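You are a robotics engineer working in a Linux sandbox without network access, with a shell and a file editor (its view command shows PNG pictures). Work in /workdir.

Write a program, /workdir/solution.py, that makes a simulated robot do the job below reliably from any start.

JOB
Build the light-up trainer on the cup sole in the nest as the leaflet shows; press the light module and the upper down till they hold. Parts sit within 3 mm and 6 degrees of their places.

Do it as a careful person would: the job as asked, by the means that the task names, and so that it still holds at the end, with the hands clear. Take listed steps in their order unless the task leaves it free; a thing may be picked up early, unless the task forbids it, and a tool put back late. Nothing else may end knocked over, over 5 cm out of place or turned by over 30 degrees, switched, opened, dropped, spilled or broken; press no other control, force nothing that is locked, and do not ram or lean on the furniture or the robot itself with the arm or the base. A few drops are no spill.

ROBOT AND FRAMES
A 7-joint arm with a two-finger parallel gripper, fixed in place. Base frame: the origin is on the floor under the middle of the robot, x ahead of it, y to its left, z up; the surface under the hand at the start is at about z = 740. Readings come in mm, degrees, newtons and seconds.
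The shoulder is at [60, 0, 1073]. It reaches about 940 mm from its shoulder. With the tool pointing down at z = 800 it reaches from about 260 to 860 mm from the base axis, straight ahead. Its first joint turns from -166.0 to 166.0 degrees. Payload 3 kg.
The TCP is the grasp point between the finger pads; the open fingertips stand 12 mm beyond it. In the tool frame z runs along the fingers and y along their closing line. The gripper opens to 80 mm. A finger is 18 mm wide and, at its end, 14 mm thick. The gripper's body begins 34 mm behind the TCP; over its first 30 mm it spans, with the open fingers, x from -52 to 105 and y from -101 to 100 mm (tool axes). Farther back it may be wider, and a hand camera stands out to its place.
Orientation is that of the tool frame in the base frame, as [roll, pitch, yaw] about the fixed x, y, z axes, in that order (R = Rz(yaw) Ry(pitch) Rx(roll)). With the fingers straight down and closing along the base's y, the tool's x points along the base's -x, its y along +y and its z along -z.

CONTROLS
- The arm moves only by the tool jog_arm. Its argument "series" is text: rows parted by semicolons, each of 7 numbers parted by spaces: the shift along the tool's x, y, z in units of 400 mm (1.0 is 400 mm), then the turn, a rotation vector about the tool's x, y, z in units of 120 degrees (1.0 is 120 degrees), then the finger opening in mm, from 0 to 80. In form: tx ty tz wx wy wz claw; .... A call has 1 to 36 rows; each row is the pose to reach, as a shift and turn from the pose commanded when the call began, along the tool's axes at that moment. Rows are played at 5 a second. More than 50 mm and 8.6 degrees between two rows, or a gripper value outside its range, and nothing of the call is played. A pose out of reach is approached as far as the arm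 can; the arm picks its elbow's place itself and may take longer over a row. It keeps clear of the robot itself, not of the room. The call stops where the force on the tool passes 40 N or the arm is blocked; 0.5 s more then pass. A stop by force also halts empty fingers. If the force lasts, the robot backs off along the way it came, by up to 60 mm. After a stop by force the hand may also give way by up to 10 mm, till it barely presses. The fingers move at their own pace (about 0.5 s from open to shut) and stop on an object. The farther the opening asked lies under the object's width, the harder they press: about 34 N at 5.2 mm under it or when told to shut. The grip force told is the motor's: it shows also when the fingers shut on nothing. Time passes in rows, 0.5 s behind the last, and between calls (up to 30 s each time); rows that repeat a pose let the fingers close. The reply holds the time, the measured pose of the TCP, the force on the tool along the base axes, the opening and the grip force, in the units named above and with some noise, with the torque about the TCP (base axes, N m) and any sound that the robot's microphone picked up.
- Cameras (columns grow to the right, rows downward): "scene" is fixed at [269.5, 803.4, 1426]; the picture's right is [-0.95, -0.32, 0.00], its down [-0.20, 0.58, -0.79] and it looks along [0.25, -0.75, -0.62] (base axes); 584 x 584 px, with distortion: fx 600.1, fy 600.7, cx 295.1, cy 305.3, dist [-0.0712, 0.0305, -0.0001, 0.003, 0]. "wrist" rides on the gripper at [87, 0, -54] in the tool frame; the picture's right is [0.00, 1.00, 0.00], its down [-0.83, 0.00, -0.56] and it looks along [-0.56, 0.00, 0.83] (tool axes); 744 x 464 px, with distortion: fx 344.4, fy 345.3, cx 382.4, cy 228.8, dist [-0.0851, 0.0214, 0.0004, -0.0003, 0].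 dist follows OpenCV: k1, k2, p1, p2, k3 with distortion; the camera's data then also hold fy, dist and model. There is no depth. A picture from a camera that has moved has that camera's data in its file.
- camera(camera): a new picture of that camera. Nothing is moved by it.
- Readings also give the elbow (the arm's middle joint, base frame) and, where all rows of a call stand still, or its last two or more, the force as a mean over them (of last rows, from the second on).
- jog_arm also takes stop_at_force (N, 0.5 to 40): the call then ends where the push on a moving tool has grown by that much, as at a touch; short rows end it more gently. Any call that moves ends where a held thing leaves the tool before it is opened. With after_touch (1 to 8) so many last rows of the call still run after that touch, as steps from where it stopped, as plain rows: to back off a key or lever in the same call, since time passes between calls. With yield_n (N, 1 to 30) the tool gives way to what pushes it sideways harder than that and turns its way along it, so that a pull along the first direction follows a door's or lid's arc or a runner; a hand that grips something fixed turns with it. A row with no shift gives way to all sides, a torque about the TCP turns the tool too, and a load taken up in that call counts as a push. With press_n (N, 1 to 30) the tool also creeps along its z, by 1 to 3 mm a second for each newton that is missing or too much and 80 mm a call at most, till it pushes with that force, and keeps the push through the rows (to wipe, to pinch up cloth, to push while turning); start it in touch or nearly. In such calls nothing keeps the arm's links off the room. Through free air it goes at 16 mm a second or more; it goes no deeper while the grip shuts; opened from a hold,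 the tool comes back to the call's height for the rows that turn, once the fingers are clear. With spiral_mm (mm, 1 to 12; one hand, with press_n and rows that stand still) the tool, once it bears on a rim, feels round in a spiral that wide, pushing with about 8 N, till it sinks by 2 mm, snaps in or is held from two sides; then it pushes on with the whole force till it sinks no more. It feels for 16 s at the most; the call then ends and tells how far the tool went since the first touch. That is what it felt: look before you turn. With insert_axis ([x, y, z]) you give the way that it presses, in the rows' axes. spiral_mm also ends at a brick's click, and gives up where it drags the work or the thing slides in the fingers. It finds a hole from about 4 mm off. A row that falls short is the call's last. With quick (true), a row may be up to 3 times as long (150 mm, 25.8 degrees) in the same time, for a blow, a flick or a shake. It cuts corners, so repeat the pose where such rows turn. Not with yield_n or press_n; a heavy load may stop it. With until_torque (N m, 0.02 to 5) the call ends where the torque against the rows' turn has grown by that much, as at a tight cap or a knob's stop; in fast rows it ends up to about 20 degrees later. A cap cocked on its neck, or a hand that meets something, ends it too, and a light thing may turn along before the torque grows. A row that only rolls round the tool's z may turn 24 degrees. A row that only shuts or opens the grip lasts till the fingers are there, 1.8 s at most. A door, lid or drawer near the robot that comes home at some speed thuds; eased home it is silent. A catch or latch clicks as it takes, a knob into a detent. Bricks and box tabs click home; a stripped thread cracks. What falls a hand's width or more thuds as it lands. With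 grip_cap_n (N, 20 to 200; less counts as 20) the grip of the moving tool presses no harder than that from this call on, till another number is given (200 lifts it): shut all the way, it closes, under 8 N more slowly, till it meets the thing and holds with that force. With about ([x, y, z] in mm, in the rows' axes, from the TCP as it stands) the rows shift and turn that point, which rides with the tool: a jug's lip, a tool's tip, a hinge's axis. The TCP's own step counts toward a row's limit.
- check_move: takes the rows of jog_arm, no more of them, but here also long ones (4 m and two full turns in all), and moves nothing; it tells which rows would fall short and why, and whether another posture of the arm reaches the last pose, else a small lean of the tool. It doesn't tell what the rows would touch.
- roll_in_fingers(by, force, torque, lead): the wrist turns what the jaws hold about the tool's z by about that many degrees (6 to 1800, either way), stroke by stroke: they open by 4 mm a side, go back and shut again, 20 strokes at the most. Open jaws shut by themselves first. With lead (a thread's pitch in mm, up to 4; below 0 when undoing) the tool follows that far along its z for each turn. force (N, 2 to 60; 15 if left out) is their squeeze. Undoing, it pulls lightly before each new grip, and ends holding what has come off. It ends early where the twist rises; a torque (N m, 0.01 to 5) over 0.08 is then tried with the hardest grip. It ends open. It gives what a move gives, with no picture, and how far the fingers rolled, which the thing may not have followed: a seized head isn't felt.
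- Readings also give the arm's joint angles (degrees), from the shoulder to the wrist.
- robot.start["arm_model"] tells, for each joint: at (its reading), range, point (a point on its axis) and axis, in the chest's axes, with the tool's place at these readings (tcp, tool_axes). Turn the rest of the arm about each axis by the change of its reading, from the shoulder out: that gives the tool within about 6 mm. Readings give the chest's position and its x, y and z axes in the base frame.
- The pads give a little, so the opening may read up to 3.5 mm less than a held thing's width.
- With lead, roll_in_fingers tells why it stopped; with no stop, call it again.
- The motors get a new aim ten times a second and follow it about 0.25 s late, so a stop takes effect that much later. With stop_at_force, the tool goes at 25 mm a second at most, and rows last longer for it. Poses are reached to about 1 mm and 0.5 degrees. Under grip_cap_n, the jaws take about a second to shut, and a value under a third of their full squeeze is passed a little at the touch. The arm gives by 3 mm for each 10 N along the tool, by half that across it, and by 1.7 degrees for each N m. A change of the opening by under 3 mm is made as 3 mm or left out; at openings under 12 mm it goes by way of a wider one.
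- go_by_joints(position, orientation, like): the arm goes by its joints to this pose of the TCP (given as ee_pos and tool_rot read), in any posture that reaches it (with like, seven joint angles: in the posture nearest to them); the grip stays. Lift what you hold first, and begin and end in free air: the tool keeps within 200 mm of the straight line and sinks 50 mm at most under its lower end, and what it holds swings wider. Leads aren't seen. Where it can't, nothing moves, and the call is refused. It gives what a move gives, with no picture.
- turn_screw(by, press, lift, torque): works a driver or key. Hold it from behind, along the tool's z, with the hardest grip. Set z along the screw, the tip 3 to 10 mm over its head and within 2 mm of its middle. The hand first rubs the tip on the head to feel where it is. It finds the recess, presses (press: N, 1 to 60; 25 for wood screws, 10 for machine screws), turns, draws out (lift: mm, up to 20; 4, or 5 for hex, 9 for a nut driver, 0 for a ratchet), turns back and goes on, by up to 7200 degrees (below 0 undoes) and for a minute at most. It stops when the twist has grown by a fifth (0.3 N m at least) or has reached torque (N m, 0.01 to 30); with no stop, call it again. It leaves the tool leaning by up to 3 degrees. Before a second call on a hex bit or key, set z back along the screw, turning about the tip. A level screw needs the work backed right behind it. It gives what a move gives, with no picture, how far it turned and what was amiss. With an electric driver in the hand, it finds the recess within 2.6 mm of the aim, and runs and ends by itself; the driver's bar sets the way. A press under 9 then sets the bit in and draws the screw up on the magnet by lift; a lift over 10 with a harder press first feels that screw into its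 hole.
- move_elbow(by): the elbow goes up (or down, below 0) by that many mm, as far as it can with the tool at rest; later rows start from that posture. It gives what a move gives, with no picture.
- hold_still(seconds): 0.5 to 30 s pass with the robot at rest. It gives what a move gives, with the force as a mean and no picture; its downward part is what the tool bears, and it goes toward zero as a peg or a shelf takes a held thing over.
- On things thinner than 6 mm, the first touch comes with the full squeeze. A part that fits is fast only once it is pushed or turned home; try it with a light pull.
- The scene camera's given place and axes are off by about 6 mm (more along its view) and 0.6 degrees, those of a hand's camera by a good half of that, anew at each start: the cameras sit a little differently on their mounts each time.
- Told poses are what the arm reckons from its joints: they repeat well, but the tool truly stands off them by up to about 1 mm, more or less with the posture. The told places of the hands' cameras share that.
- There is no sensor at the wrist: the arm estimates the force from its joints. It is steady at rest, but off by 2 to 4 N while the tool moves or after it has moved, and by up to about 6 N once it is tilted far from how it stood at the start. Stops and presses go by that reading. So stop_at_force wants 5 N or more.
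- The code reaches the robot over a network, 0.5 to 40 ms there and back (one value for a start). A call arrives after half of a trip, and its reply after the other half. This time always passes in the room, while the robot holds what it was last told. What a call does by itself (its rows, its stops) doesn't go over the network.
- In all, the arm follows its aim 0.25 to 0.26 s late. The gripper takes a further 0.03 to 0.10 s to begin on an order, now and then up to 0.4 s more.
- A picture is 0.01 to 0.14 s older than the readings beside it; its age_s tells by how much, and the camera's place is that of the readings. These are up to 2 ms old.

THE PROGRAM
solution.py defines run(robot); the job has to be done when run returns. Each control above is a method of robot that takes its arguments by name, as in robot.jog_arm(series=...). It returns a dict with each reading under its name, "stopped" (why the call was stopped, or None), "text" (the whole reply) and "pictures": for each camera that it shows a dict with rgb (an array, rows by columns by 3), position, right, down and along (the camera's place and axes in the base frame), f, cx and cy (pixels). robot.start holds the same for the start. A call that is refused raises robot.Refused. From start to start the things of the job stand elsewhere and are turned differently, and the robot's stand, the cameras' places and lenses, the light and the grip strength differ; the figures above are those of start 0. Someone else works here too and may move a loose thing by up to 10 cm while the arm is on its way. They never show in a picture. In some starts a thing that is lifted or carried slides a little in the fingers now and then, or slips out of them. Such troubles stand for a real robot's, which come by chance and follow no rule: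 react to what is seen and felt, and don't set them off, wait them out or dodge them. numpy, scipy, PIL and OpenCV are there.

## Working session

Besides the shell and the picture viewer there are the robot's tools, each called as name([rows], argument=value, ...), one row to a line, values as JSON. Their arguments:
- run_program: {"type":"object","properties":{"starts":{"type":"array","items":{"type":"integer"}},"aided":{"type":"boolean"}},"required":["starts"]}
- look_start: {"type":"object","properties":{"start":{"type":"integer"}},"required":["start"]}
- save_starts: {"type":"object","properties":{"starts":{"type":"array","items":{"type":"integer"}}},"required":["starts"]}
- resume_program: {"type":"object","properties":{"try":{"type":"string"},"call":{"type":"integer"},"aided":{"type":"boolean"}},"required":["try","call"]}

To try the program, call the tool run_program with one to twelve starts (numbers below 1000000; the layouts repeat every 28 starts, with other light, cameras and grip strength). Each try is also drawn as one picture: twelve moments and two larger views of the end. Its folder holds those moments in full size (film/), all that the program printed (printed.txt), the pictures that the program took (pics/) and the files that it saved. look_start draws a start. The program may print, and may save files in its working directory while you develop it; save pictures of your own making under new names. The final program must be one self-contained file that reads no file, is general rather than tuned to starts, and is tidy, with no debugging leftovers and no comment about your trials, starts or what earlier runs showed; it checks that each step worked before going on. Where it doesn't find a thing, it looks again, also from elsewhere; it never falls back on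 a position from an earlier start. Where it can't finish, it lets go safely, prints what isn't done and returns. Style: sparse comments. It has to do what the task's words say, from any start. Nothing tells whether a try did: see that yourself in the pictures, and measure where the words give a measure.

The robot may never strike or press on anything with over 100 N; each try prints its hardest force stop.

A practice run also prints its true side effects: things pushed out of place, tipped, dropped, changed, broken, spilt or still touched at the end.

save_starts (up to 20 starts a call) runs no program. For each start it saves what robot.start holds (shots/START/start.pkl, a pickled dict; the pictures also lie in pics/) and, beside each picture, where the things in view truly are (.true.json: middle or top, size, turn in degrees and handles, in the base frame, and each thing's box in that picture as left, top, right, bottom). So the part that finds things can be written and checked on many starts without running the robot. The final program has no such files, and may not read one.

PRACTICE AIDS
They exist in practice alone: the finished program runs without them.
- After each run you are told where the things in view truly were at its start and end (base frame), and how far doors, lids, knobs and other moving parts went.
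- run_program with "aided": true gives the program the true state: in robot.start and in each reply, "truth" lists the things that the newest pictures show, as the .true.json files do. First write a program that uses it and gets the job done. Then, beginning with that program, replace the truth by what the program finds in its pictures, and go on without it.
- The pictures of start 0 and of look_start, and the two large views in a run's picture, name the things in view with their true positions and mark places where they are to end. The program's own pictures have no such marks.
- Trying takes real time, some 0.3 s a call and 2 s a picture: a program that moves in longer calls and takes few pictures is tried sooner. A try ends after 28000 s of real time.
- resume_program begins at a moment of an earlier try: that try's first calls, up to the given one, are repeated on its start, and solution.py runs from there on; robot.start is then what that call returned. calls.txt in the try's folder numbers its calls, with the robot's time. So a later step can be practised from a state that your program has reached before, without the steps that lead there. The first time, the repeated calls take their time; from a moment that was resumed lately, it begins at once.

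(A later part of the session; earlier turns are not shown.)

View /workdir/dev/m2.png

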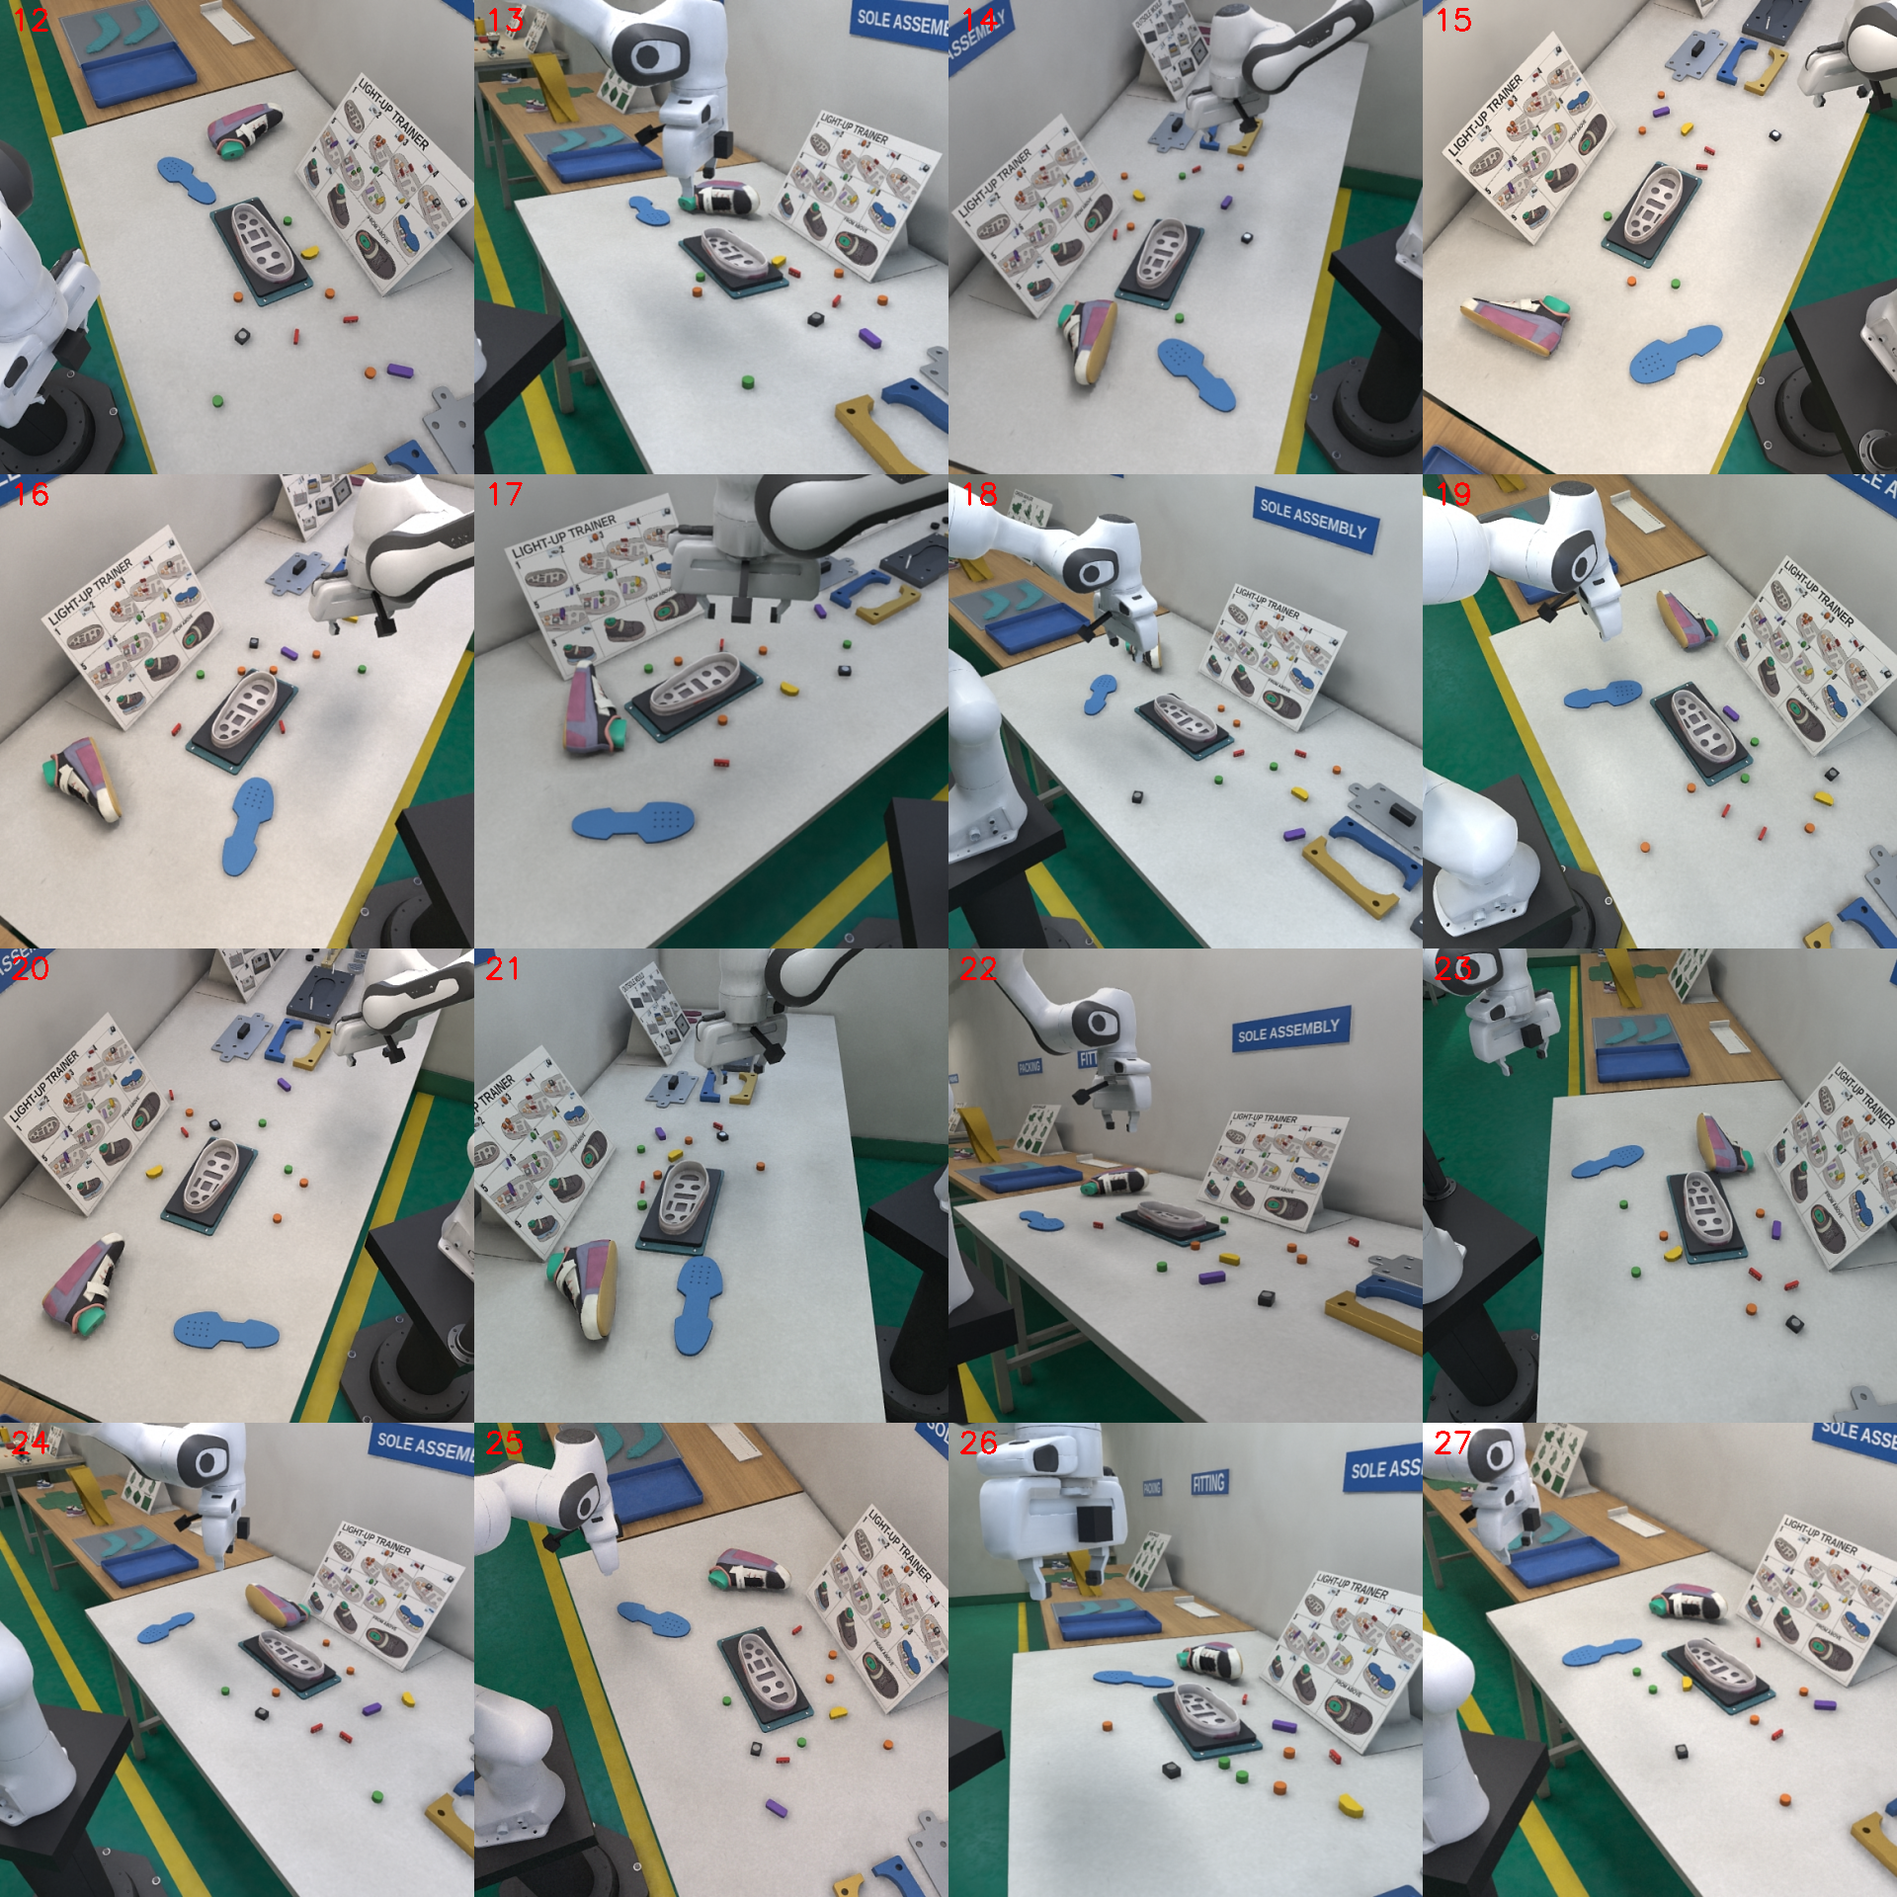

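```bash
cd /workdir; cat > dev/lib0.py <<'E'
import numpy as np, cv2, pickle, time
from scipy.spatial.transform import Rotation as Rot

def rotm(rpy): return Rot.from_euler('xyz', rpy, degrees=True).as_matrix()
def rpy(R): return Rot.from_matrix(R).as_euler('xyz', degrees=True)
def rz(a): return Rot.from_euler('z', a, degrees=True).as_matrix()
def ry(a): return Rot.from_euler('y', a, degrees=True).as_matrix()
def rx(a): return Rot.from_euler('x', a, degrees=True).as_matrix()
DOWN = np.diag([-1., 1., -1.])
CAM_P = np.array([87., 0, -54])
CAM_R = np.array([[0, 1, 0], [-0.8272, 0, -0.562], [-0.562, 0, 0.8272]]).T

class Arm:
    def __init__(s, robot):
        s.r = robot; s.take(robot.start); s.claw = 80.; s.n = 0
    def take(s, rep):
        s.rep = rep
        s.p = np.array(rep['ee_pos'], float); s.R = rotm(rep['tool_rot'])
        return rep
    def rows(s, p, R, claw, step=40., turn=8.):
        d = s.R.T @ (np.asarray(p, float) - s.p)
        w = Rot.from_matrix(s.R.T @ R).as_rotvec(degrees=True)
        n = max(1, int(np.ceil(max(np.linalg.norm(d) / step, np.linalg.norm(w) / turn))))
        return [np.r_[d * k / n / 400, w * k / n / 120, claw] for k in range(1, n + 1)]
    def jog(s, rows, **kw):
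        return s.take(s.r.jog_arm(series='; '.join(' '.join('%.6f' % v for v in r) for r in rows), **kw))
    def go(s, p, R=None, claw=None, step=40., turn=8., hold=1, **kw):
        R = s.R if R is None else R
        if claw is not None: s.claw = claw
        rows = s.rows(p, R, s.claw, step, turn)
        rows += [rows[-1]] * hold
        return s.jog(rows, **kw)
    def look(s, name, cam='wrist'):
        rep = s.r.camera(camera=cam)
        pic = rep['pictures'][cam]
        pickle.dump({k: v for k, v in rep.items()}, open('%s.pkl' % name, 'wb'))
        return pic
    def say(s, t=''):
        r = s.rep
        print(t, r['clock'], r['ee_pos'], r['tool_rot'], 'F', r['ft_force'], 'w', r['width'], r['gripper_force'], 'q', r['joint angles'], r['stopped'])

def cam_pose(eye, target, updir):
    """tool pose so that the camera is at eye looking at target; picture 'down' along updir"""
    z = np.asarray(target, float) - eye; z /= np.linalg.norm(z)
    y = np.asarray(updir, float) - z * (z @ updir); y /= np.linalg.norm(y)
    Rc = np.c_[np.cross(y, z), y, z]
    R = Rc @ CAM_R.T
    R = Rot.from_matrix(R).as_matrix()
    return np.asarray(eye, float) - R @ CAM_P, R
E
cat > dev/geo.py <<'E'
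import numpy as np, cv2, pickle
def K(p): return np.array([[p['f'],0,p['cx']],[0,p['fy'],p['cy']],[0,0,1.]])
def RC(p): return np.array([p['right'],p['down'],p['along']],float)
def ray(p,uv):
    n=cv2.undistortPoints(np.array(uv,float).reshape(-1,1,2),K(p),np.array(p['dist'],float)).reshape(-1,2)
    return np.c_[n,np.ones(len(n))]@RC(p)
def onz(p,uv,z):
    d=ray(p,uv); o=np.array(p['position'],float)
    return o+d*((z-o[2])/d[:,2])[:,None]
def proj(p,P):
    c=(np.array(P,float).reshape(-1,3)-p['position'])@RC(p).T
    return cv2.projectPoints(c,np.zeros(3),np.zeros(3),K(p),np.array(p['dist'],float))[0].reshape(-1,2)
E
python3 -c "
import sys; sys.path.insert(0,'dev')
from geo import *
d=pickle.load(open('shots/0/start.pkl','rb')); p=d['pictures']['scene']
print(onz(p,[(80,355),(190,226),(178,360),(255,380),(303,277)],740))
print(onz(p,[(247,305)],770))
d=pickle.load(open('shots/8/start.pkl','rb')); p=d['pictures']['scene']
print(onz(p,[(341*1.056,(1308-1106)*1.056),(473*1.056,(1400-1106)*1.056)],740))
"; grep -A14 -E '^(8) ' dev/layouts.txt
```

```text
[[ 850.30349839  218.37981404  740.        ]
 [ 862.69849534 -224.94275324  740.        ]
 [ 686.02579802  175.2807945   740.        ]
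 [ 547.08492529  177.39100398  740.        ]
 [ 561.66370227 -117.55643776  740.        ]]
[[616.80341551  35.75445762 770.        ]]
[[956.13075738 347.66981022 740.        ]
 [991.55647805 -99.85053891 740.        ]]
8 [476.0, 93.7, 1021.5] [180.0, 0.0, -180.0] [12.6, -17.3, 0.1, 145.2, 0.0, 52.1, 12.7] [-0.0, 0.1, 1073.0] [ 198.8 -480.  1556.5] (584, 584, 3) (464, 744, 3) 344.4
     arch support [616.0, 43.0, 747.0] [18.0, 48.0, 15.0] 81.0 0 [740.0, 755.0] 
     cup sole [711.0, 97.0, 766.0] [230.0, 96.0, 36.0] -90.0 0 [748.0, 784.0] 
     forefoot pod [467.0, 4.0, 747.0] [20.0, 20.0, 15.0] -2.0 0 [740.0, 755.0] 
     forefoot pod [548.0, -21.0, 747.0] [20.0, 20.0, 15.0] 159.0 0 [740.0, 755.0] 
     heel pod [704.0, -218.0, 747.0] [20.0, 20.0, 15.0] -78.0 0 [740.0, 755.0] 
     heel pod [736.0, -116.0, 747.0] [20.0, 20.0, 15.0] -48.0 0 [740.0, 755.0] 
     heel pod [830.0, -250.0, 747.0] [20.0, 20.0, 15.0] -150.0 0 [740.0, 755.0] 
     lasted upper [815.0, 393.0, 774.0] [218.0, 83.0, 116.0] 72.0 96 [718.0, 830.0] 
     light bar [500.0, -189.0, 747.0] [30.0, 8.0, 15.0] 157.0 0 [740.0, 755.0] 
     light bar [811.0, 187.0, 747.0] [30.0, 8.0, 15.0] 172.0 0 [740.0, 755.0] 
     light module [669.0, -82.0, 747.0] [28.0, 22.0, 15.0] 53.0 0 [740.0, 755.0] 
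     midsole [497.0, 298.0, 744.0] [215.0, 81.0, 8.0] -25.0 0 [740.0, 748.0] 
     toe pad [857.0, 162.0, 748.0] [22.0, 43.0, 15.0] 169.0 0 [740.0, 755.0] 
9 [440.7, 80.2, 1036.5] [180.0, 0.0, -180.0] [10.8, -25.6, 1.1, 150.2, 0.6, 55.4, 11.4] [0.0, 0.0, 1073.0] [ 230.5 -462.2 1573.3] (584, 584, 3) (464, 744, 3) 344.4
```

```bash
cd /workdir; cat dev/lib0.py > solution.py; cat >> solution.py <<'E'

def run(robot):
    a = Arm(robot)
    a.go([500, 0, 1020], DOWN); a.say()
    k = 0
    up = np.array([0.4, 0, 1.])
    for eye, tgt in [((640, 0, 1000), (920, 0, 900)),
                     ((735, 110, 1040), (935, 110, 980)), ((735, -100, 1040), (935, -100, 980)),
                     ((710, -100, 950), (905, -100, 885)), ((710, 110, 950), (905, 110, 885))]:
        p, R = cam_pose(np.array(eye, float), tgt, up)
        a.go(p, R); a.say(); a.look('leaf%d' % k); k += 1
    a.go([550, 40, 950], DOWN)
    for eye, tgt in [((611, 40, 1000), (612, 40, 760)), ((611, 40, 920), (612, 40, 760))]:
        p, R = cam_pose(np.array(eye, float), tgt, np.array([1., 0, 0]))
        a.go(p, R); a.say(); a.look('sole%d' % k); k += 1
    a.go([611, 40, 900], DOWN); a.look('sole%d' % k); k += 1
    a.go([611, 40, 830], DOWN); a.look('sole%d' % k); k += 1
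    a.go([611, 300, 950], DOWN); a.look('up%d' % k); k += 1
    a.go([675, 348, 900], DOWN); a.look('up%d' % k); k += 1
E
```

```text
(no output)
```

run_program(starts=[0], aided=true)

```text
start 0: the program ran to its end; ended at 25 s after 24 calls; force stops 0; side effects: none; picture: runs/004_start0/film.png
truly, at the start (base frame, mm): heel pod middle [715.0, -16.0, 747.0], turned -103.0 degrees; heel pod middle [791.0, -176.0, 747.0], turned 96.0 degrees; heel pod middle [521.0, -209.0, 747.0], turned 138.0 degrees; forefoot pod middle [468.0, -222.0, 747.0], turned -56.0 degrees; forefoot pod middle [645.0, -246.0, 747.0], turned -31.0 degrees; light bar middle [589.0, -125.0, 747.0], turned 85.0 degrees; light bar middle [489.0, -314.0, 747.0], turned -155.0 degrees; arch support middle [769.0, -222.0, 747.0], turned -67.0 degrees; toe pad middle [741.0, 45.0, 748.0], turned 159.0 degrees; midsole middle [471.0, 299.0, 744.0], turned 91.0 degrees; light module middle [481.0, 123.0, 747.0], turned 67.0 degrees; lasted upper middle [675.0, 348.0, 774.0], turned 114.0 degrees; side ring middle [549.0, -560.0, 750.0], turned -92.0 degrees
truly, at the end (base frame, mm): heel pod middle [715.0, -16.0, 747.0], turned -103.0 degrees; heel pod middle [521.0, -209.0, 747.0], turned 138.0 degrees; forefoot pod middle [468.0, -222.0, 747.0], turned -56.0 degrees; forefoot pod middle [645.0, -246.0, 747.0], turned -31.0 degrees; light bar middle [589.0, -125.0, 747.0], turned 85.0 degrees; light bar middle [489.0, -314.0, 747.0], turned -155.0 degrees; arch support middle [769.0, -222.0, 747.0], turned -67.0 degrees; toe pad middle [741.0, 45.0, 748.0], turned 159.0 degrees; midsole middle [471.0, 299.0, 744.0], turned 91.0 degrees; light module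 middle [481.0, 123.0, 747.0], turned 67.0 degrees; lasted upper middle [675.0, 348.0, 774.0], turned 114.0 degrees; cup sole middle [611.0, 47.0, 766.0], turned -90.0 degrees; leaflet middle [932.0, 23.0, 873.0], turned -90.0 degrees
 2.8 [499.8, -0.0, 1020.0] [180.0, 0.0, 180.0] F [-1.0, 0.3, -0.6] w 80.0 0.1 q [-27.4, -16.6, 26.9, 142.8, 9.3, 52.4, -7.2] None
 4.9 [742.0, -0.6, 1007.8] [-179.9, 36.2, 179.9] F [0.8, -1.4, -0.2] w 80.0 0.2 q [-19.4, 17.8, 17.6, 120.2, -23.5, 7.2, 18.2] None
 7.2 [836.4, 110.1, 1052.9] [-179.9, 39.1, -179.6] F [0.1, -1.6, -0.5] w 80.0 0.0 q [-5.4, 29.7, 14.6, 94.6, -31.0, 19.7, 30.4] None
 9.9 [835.4, -99.0, 1052.1] [-179.9, 39.0, 180.0] F [0.3, -1.6, 0.6] w 80.0 0.1 q [-30.3, 31.0, 25.4, 96.4, -17.0, 17.1, 2.0] None
 11.2 [812.6, -100.0, 960.5] [179.7, 37.5, 179.7] F [0.2, -1.5, -0.5] w 80.0 0.0 q [-27.7, 35.0, 20.3, 103.1, -19.5, 7.3, 4.1] None
 13.2 [811.9, 110.5, 959.7] [179.7, 37.5, 179.7] F [0.0, -1.3, -0.8] w 80.0 0.1 q [5.8, 33.0, 0.6, 102.2, -28.0, 8.4, 32.8] None
 17.2 [652.3, 40.2, 906.7] [179.9, -34.1, -179.8] F [-2.0, 1.5, -0.4] w 80.0 0.0 q [-8.6, 41.3, 15.7, 81.7, -6.7, 92.4, 8.2] None
 18.5 [653.9, 40.0, 827.0] [179.8, -33.8, -179.8] F [-1.3, 1.6, 0.7] w 80.0 0.0 q [-7.7, 48.1, 14.4, 82.2, -7.7, 84.7, 8.1] None
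```

```bash
cd /workdir; ls -R runs/004_start0 | head -80; cat runs/004_start0/calls.txt | cut -c1-200 | head
```

```text
runs/004_start0:
calls.txt
film
film.png
leaf0.pkl
leaf1.pkl
leaf2.pkl
leaf3.pkl
leaf4.pkl
pics
printed.txt
sole5.pkl
sole6.pkl
sole7.pkl
sole8.pkl
solution.py
up10.pkl
up9.pkl

runs/004_start0/film:
00_0s.png
01_0s.png
02_7s.png
03_7s.png
04_13s.png
05_13s.png
06_19s.png
07_19s.png
08_24s.png
09_24s.png
10_25s.png
11_25s.png

runs/004_start0/pics:
000_scene.json
000_scene.png
000_wrist.json
000_wrist.png
003_wrist.json
003_wrist.png
006_wrist.json
006_wrist.png
008_wrist.json
008_wrist.png
010_wrist.json
010_wrist.png
013_wrist.json
013_wrist.png
016_wrist.json
016_wrist.png
019_wrist.json
019_wrist.png
021_wrist.json
021_wrist.png
023_wrist.json
023_wrist.png
026_wrist.json
026_wrist.png
028_wrist.json
028_wrist.png
1 2.8 s jog_arm
2 4.9 s jog_arm
3 4.9 s camera
4 7.2 s jog_arm
5 7.2 s camera
6 9.9 s jog_arm
7 9.9 s camera
8 11.2 s jog_arm
9 11.2 s camera
10 13.2 s jog_arm
```

```bash
cd /workdir; python3 -c "
import cv2,pickle,numpy as np
L=lambda n:pickle.load(open('runs/004_start0/%s.pkl'%n,'rb'))['pictures']['wrist']['rgb'][:,:,::-1]
cv2.imwrite('dev/a.png',cv2.resize(L('leaf0')[::-1,::-1],None,fx=2,fy=2,interpolation=cv2.INTER_CUBIC))
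cv2.imwrite('dev/b.png',cv2.resize(np.vstack([np.hstack([L('leaf1')[::-1,::-1],L('leaf2')[::-1,::-1]]),np.hstack([L('leaf4')[::-1,::-1],L('leaf3')[::-1,::-1]])]),None,fx=1.4,fy=1.4,interpolation=cv2.INTER_CUBIC))
cv2.imwrite('dev/c.png',np.vstack([np.hstack([L('sole5'),L('sole6')]),np.hstack([L('sole7'),L('sole8')]),np.hstack([L('up9'),L('up10')])]))
"
```

```text
(no output)
```

View /workdir/dev/a.png

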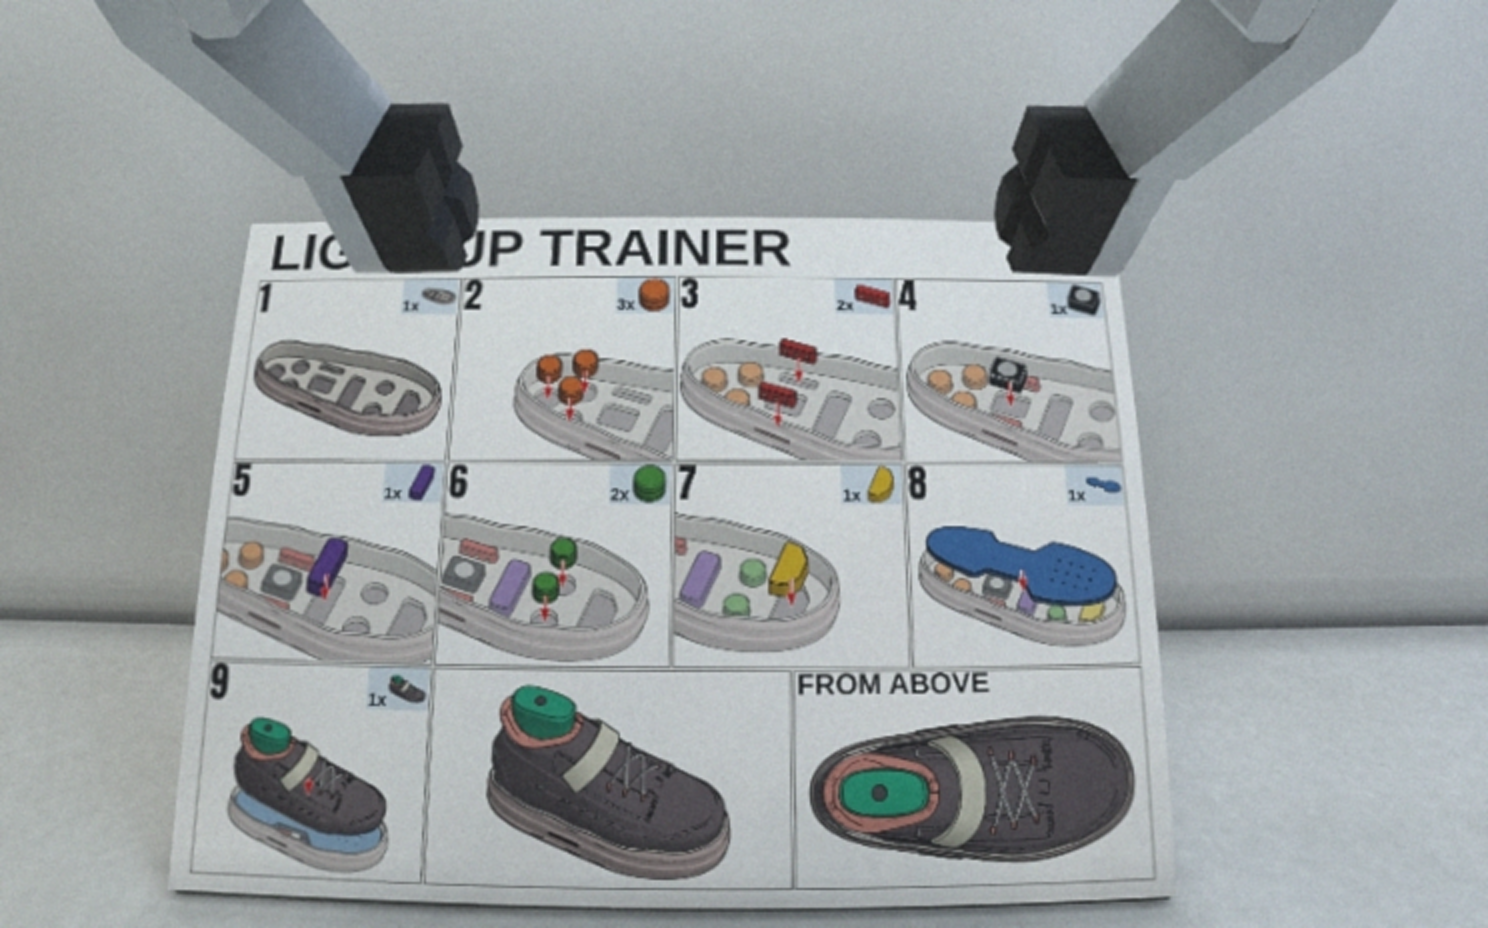

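View /workdir/dev/b.png

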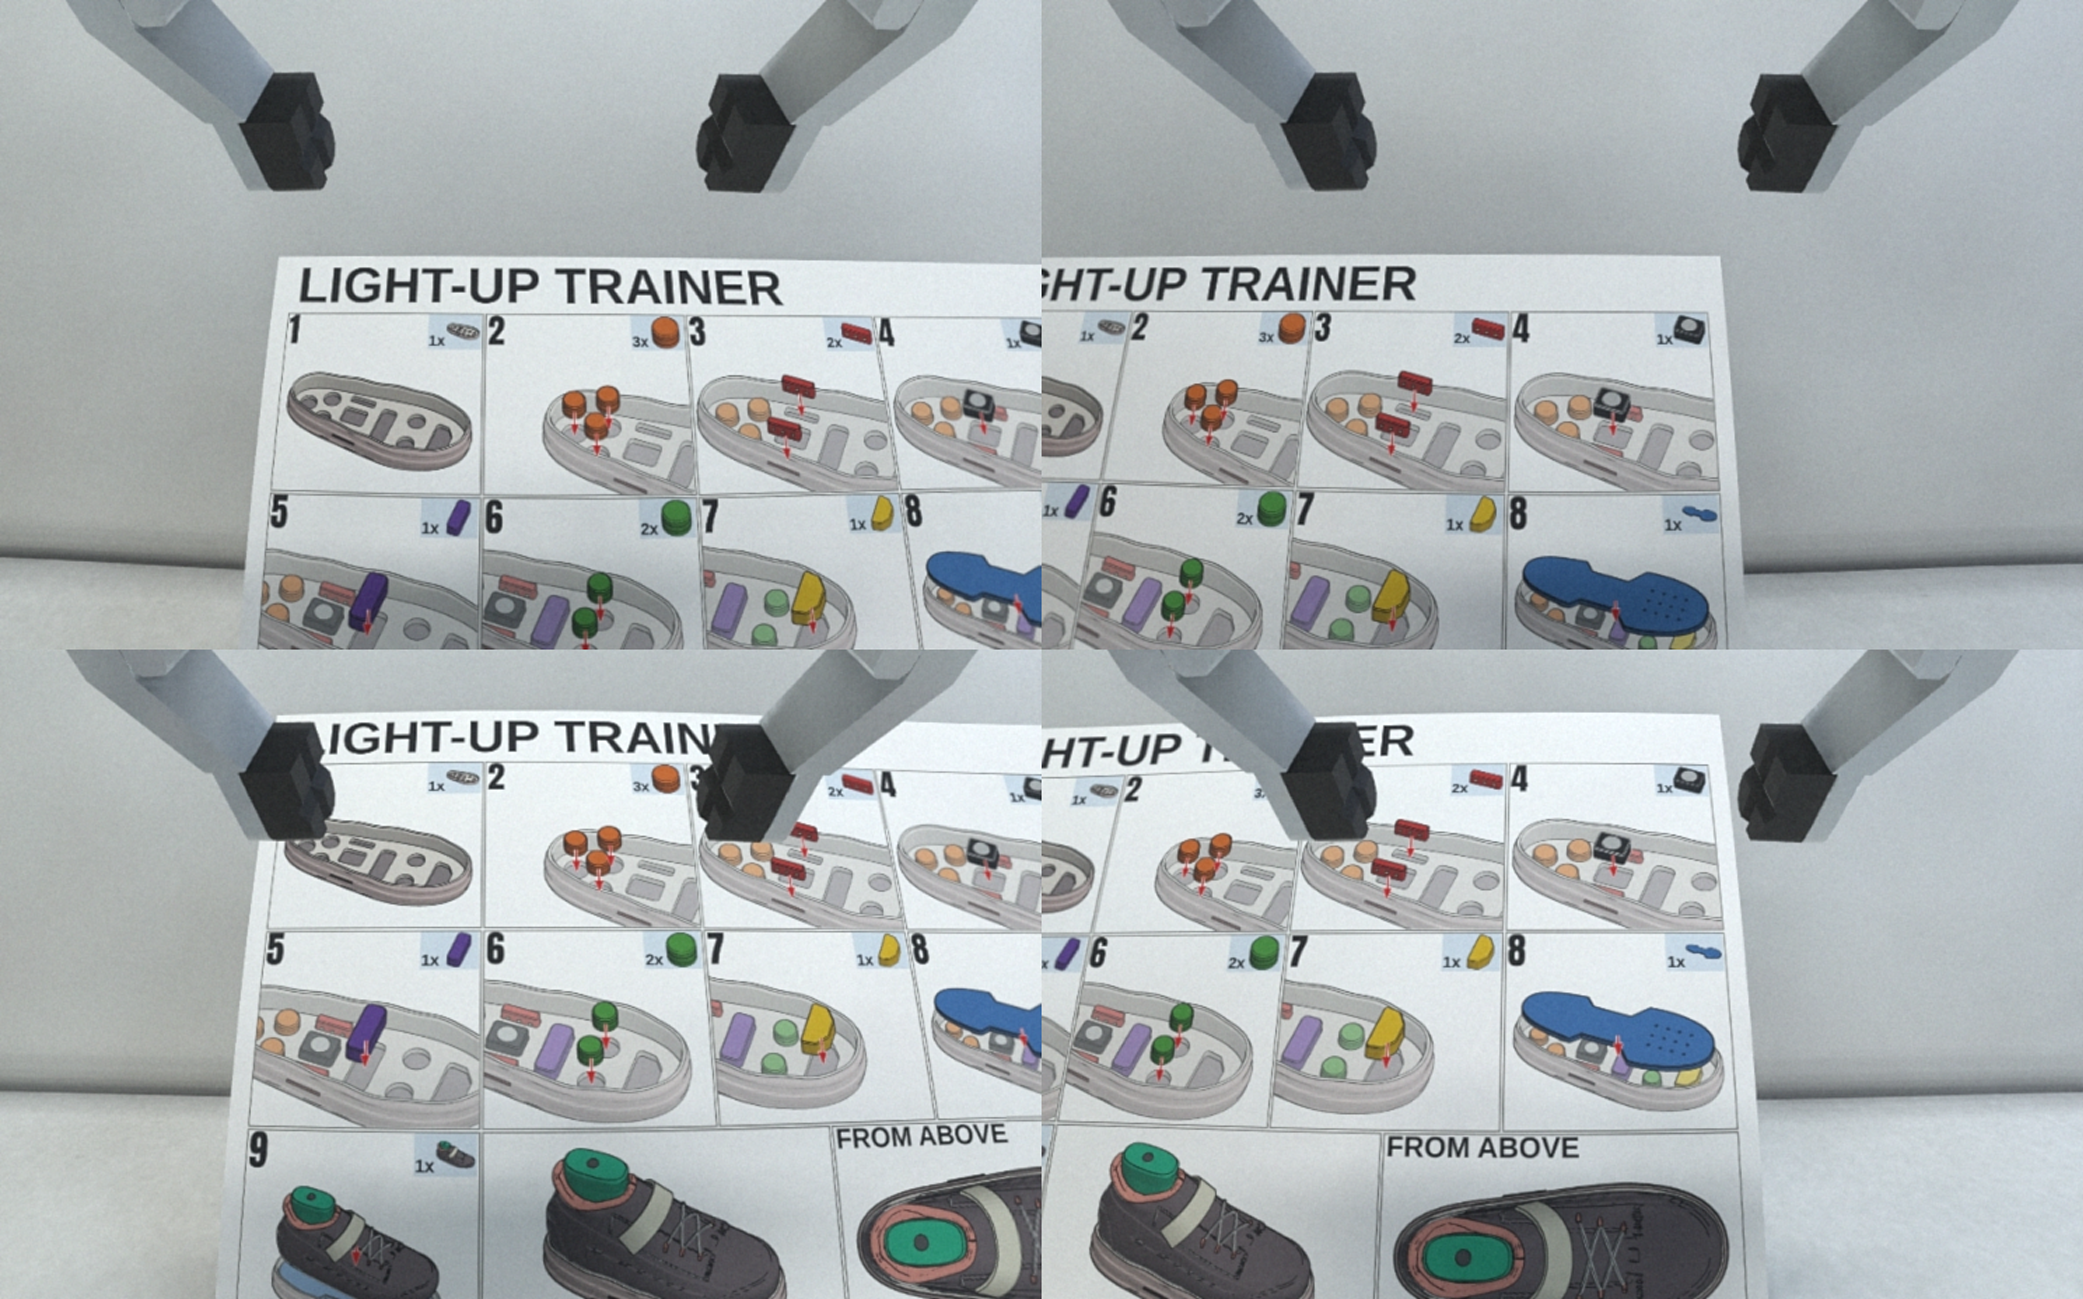

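View /workdir/dev/c.png

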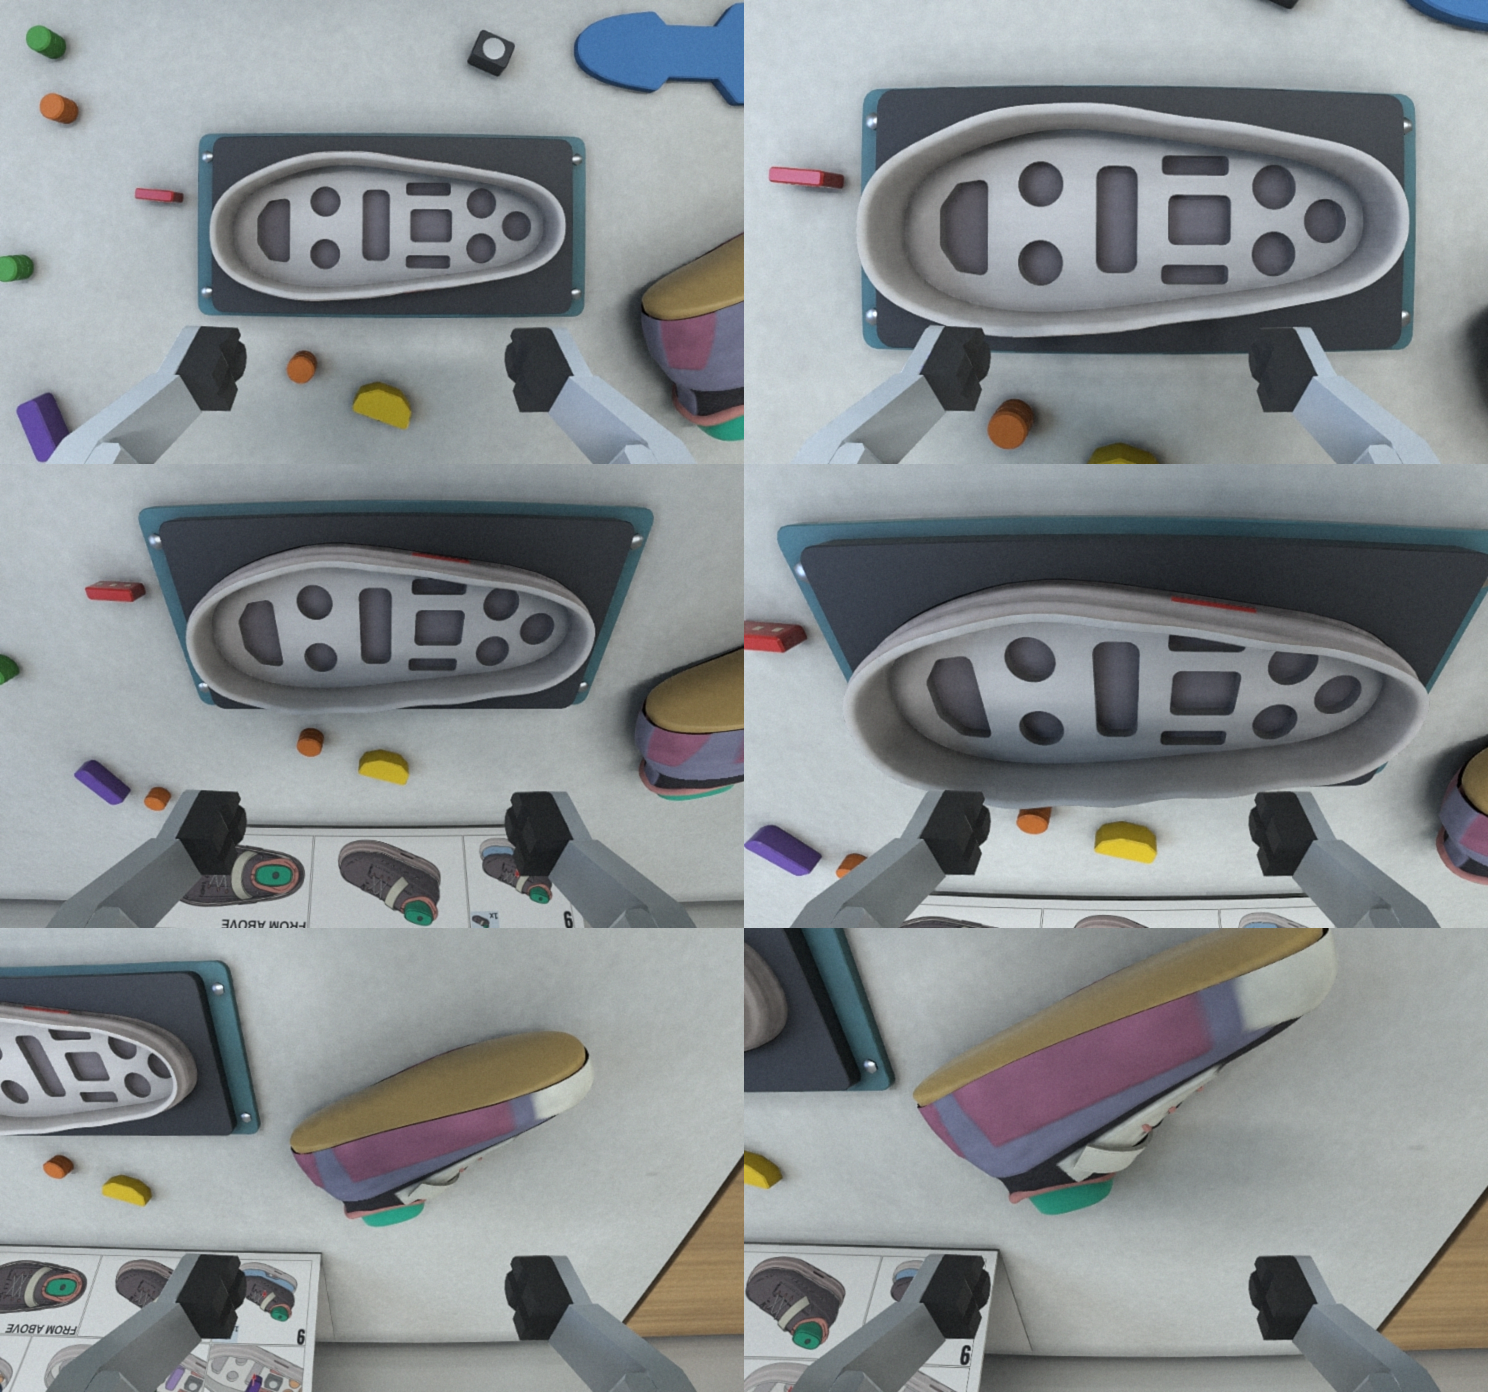

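```bash
cd /workdir; cat dev/lib0.py > solution.py; cat >> solution.py <<'E'

def view(a, name, tgt, yaw, h, tilt=0, back=0):
    R = rz(yaw) @ ry(tilt) @ DOWN
    p = np.array(tgt, float) - R @ np.array([back, 0, h])
    a.go(p, R, hold=2); a.say(name); a.look(name)

def run(robot):
    a = Arm(robot)
    a.go([500, 0, 1020], DOWN); a.say()
    up = np.array([0.4, 0, 1.])
    p, R = cam_pose(np.array((790, -30, 990.)), (940, -30, 915), up)
    a.go(p, R); a.say(); a.look('leafA')
    p, R = cam_pose(np.array((815, -70, 985.)), (940, -70, 915), up)
    a.go(p, R); a.say(); a.look('leafB')
    a.go([611, 47, 950], DOWN)
    S = (611, 47, 762)
    k = 0
    for yaw in (-90, -45, 0, 45, 90, 135, 180):
        for h in ((75, 150) if k % 4 == 0 else (150, 75)):
            view(a, 'cal%02d' % k, S, yaw, h, back=20); k += 1
    view(a, 'cal%02d' % k, S, 90, 100, tilt=30, back=10); k += 1
    view(a, 'cal%02d' % k, S, 0, 80, tilt=30, back=10); k += 1
    view(a, 'cal%02d' % k, S, 0, 100, tilt=-25, back=10); k += 1
    view(a, 'cal%02d' % k, S, -90, 100, tilt=30, back=10); k += 1
    a.go([520, 100, 900], DOWN)
    for yaw in (-68, 22, 112, 202):
        view(a, 'mod%d' % yaw, (481, 123, 748), yaw, 30)
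    a.go([481, 123, 880]);
    view(a, 'x', (489, -314, 748), 100, 130)
    for yaw in (85, -65, -95):
        view(a, 'bar%d' % yaw, (489, -314, 748), yaw, 25)
    a.go([489, -314, 860]);
    view(a, 'pod', (468, -222, 748), 0, 25)
    a.go([468, -222, 880]);
    view(a, 'arch', (769, -222, 748), -20, 30)
    a.go([741, -222, 900]);a.go([741, 45, 900]);
    view(a, 'toe', (741, 45, 748), 0, 45, tilt=10)
E
```

```text
(no output)
```

run_program(starts=[0], aided=true)

```text
start 0: the program ran to its end; ended at 90 s after 70 calls; force stops 0; side effects: none; picture: runs/005_start0/film.png
truly, at the start (base frame, mm): heel pod middle [715.0, -16.0, 747.0], turned -103.0 degrees; heel pod middle [791.0, -176.0, 747.0], turned 96.0 degrees; heel pod middle [521.0, -209.0, 747.0], turned 138.0 degrees; forefoot pod middle [468.0, -222.0, 747.0], turned -56.0 degrees; forefoot pod middle [645.0, -246.0, 747.0], turned -31.0 degrees; light bar middle [589.0, -125.0, 747.0], turned 85.0 degrees; light bar middle [489.0, -314.0, 747.0], turned -155.0 degrees; arch support middle [769.0, -222.0, 747.0], turned -67.0 degrees; toe pad middle [741.0, 45.0, 748.0], turned 159.0 degrees; midsole middle [471.0, 299.0, 744.0], turned 91.0 degrees; light module middle [481.0, 123.0, 747.0], turned 67.0 degrees; lasted upper middle [675.0, 348.0, 774.0], turned 114.0 degrees; side ring middle [549.0, -560.0, 750.0], turned -92.0 degrees
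truly, at the end (base frame, mm): heel pod middle [715.0, -16.0, 747.0], turned -103.0 degrees; heel pod middle [791.0, -176.0, 747.0], turned 96.0 degrees; heel pod middle [521.0, -209.0, 747.0], turned 138.0 degrees; forefoot pod middle [468.0, -222.0, 747.0], turned -56.0 degrees; forefoot pod middle [645.0, -246.0, 747.0], turned -31.0 degrees; light bar middle [589.0, -125.0, 747.0], turned 85.0 degrees; light bar middle [569.0, -337.0, 747.0], turned -153.0 degrees; arch support middle [769.0, -222.0, 747.0], turned -67.0 degrees; toe pad middle [741.0, 45.0, 748.0], turned 159.0 degrees; midsole middle [471.0, 299.0, 744.0], turned 91.0 degrees; light module middle [481.0, 123.0, 747.0], turned 67.0 degrees; lasted upper middle [675.0, 348.0, 774.0], turned 114.0 degrees; cup sole middle [611.0, 47.0, 766.0], turned -90.0 degrees; leaflet middle [932.0, 23.0, 873.0], turned -90.0 degrees
 -108.6] None
cal11 31.3 [596.9, 61.3, 837.3] [179.9, 0.1, -45.2] F [-0.8, -0.3, 0.0] w 80.0 0.1 q [-42.1, 31.7, 46.9, 126.8, -39.3, 37.2, -101.5] None
cal12 33.4 [591.3, 47.6, 836.8] [-180.0, -0.2, 0.2] F [-0.7, 0.5, -0.8] w 80.0 0.1 q [-51.4, 35.9, 54.5, 127.5, -47.9, 40.1, -142.8] None
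cal13 34.8 [590.8, 46.3, 911.8] [-179.8, 0.0, -0.2] F [-0.9, 1.3, -0.9] w 80.0 0.2 q [-61.4, 27.9, 67.0, 128.5, -36.5, 46.0, -149.7] None
cal14 38.1 [610.7, 106.0, 843.1] [-179.8, -30.4, -89.8] F [-1.6, -0.8, -0.2] w 80.0 0.0 q [-14.4, 33.2, 35.0, 114.4, -55.2, 63.4, -35.0] None
cal15 41.5 [659.8, 46.5, 826.8] [179.9, -30.3, 179.9] F [-1.1, 0.8, 0.3] w 80.0 0.1 q [-17.4, 49.5, 27.6, 84.3, -17.1, 81.8, 14.5] None
cal16 44.0 [577.3, 47.1, 856.0] [179.9, 25.2, 180.0] F [-0.2, -2.0, 0.0] w 80.0 0.2 q [5.4, 18.0, -10.7, 138.6, -74.0, -5.3, 71.0] None
cal17 47.5 [611.5, -11.9, 843.9] [-179.8, -30.2, 90.0] F [-1.4, -0.2, 0.7] w 80.0 0.1 q [-47.3, 31.6, 40.1, 123.5, 16.0, 38.6, 66.2] None
mod-68 53.4 [481.9, 123.3, 778.0] [180.0, -0.1, 112.0] F [-0.8, 0.2, -0.4] w 80.0 0.0 q [-12.4, 22.6, 22.6, 145.4, -32.2, 15.9, 107.7] None
mod22 56.7 [480.9, 123.1, 777.9] [180.0, 0.2, -158.1] F [-0.5, 1.0, 0.9] w 80.0 0.1 q [-29.3, 27.2, 36.8, 143.7, -50.0, 20.8, 30.5] None
mod112 60.0 [480.7, 123.0, 778.1] [-179.8, 0.0, -68.0] F [-0.3, 0.2, 0.1] w 80.0 0.0 q [-43.9, 34.9, 49.9, 141.8, -63.7, 29.1, -51.1] None
mod202 63.4 [481.3, 123.0, 778.1] [179.8, 0.3, 21.7] F [-0.1, 0.8, -0.4] w 80.0 0.1 q [-52.7, 43.3, 58.5, 140.5, -72.2, 38.2, -136.6] None
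x 68.2 [490.7, -314.4, 876.9] [-179.9, 0.0, -79.6] F [-0.4, 0.9, -0.4] w 80.0 0.0 q [-98.3, 32.3, 61.7, 128.3, -42.8, 43.6, -107.4] None
bar85 69.8 [488.7, -313.4, 773.3] [179.8, 0.1, -95.1] F [-0.6, -0.7, 1.6] w 80.0 0.1 q [-84.1, 41.8, 43.8, 125.2, -54.0, 34.8, -84.8] None
bar-65 74.5 [489.6, -314.4, 773.0] [-179.9, -0.1, 114.9] F [-1.3, -0.1, 0.0] w 80.0 0.1 q [-57.8, 31.6, 18.8, 128.0, -24.8, 24.0, 46.4] None
bar-95 76.3 [488.7, -314.5, 772.5] [-180.0, -0.3, 85.2] F [-1.2, -0.1, 0.8] w 80.0 0.0 q [-51.1, 30.5, 12.8, 128.7, -16.6, 22.5, 70.2] None
pod 80.9 [468.5, -222.9, 772.7] [-179.6, 0.0, 179.8] F [-1.5, -0.1, 0.3] w 80.0 0.1 q [-61.3, 27.1, 26.4, 139.9, -38.9, 19.3, 0.0] None
arch 84.9 [768.4, -221.9, 778.5] [179.9, 0.0, 160.0] F [-1.5, 0.0, 0.0] w 80.0 0.0 q [-35.8, 61.1, 26.2, 72.7, -29.0, 52.7, 16.2] None
toe 90.1 [748.6, 44.5, 792.5] [-179.9, -10.2, -180.0] F [-0.3, 0.5, -0.1] w 80.0 0.1 q [-20.3, 57.4, 32.6, 79.1, -30.4, 63.1, 18.7] None
```

```bash
cd /workdir; cat > dev/show.py <<'E'
import cv2,pickle,numpy as np,sys,glob
def L(run,n):
    return pickle.load(open('%s/%s.pkl'%(run,n),'rb'))['pictures']['wrist']
def grid(ims,cols,out,s=1):
    ims=list(ims)
    H=max(i.shape[0] for i in ims); W=max(i.shape[1] for i in ims)
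    ims=[cv2.copyMakeBorder(i,0,H-i.shape[0],0,W-i.shape[1],cv2.BORDER_CONSTANT) for i in ims]
    while len(ims)%cols: ims.append(ims[0]*0)
    g=np.vstack([np.hstack(ims[i:i+cols]) for i in range(0,len(ims),cols)])
    if s!=1: g=cv2.resize(g,None,fx=s,fy=s,interpolation=cv2.INTER_CUBIC if s>1 else cv2.INTER_AREA)
    cv2.imwrite(out,g[:,:,::-1] if g.ndim==3 else g)
E
python3 -c "
import sys; sys.path.insert(0,'dev')
from show import *
r='runs/005_start0'
grid([L(r,'leafA')['rgb'][::-1,::-1][100:,100:644],L(r,'leafB')['rgb'][::-1,::-1][100:,100:644]],1,'dev/a.png',2)
grid([L(r,n)['rgb'][200:370,290:480] for n in ['mod-68','mod22','mod112','mod202','pod','arch','toe']],4,'dev/b.png',2)
grid([L(r,n)['rgb'] for n in ['x','bar85','bar-65','bar-95']],2,'dev/c.png',1)
"
```

```text
(no output)
```

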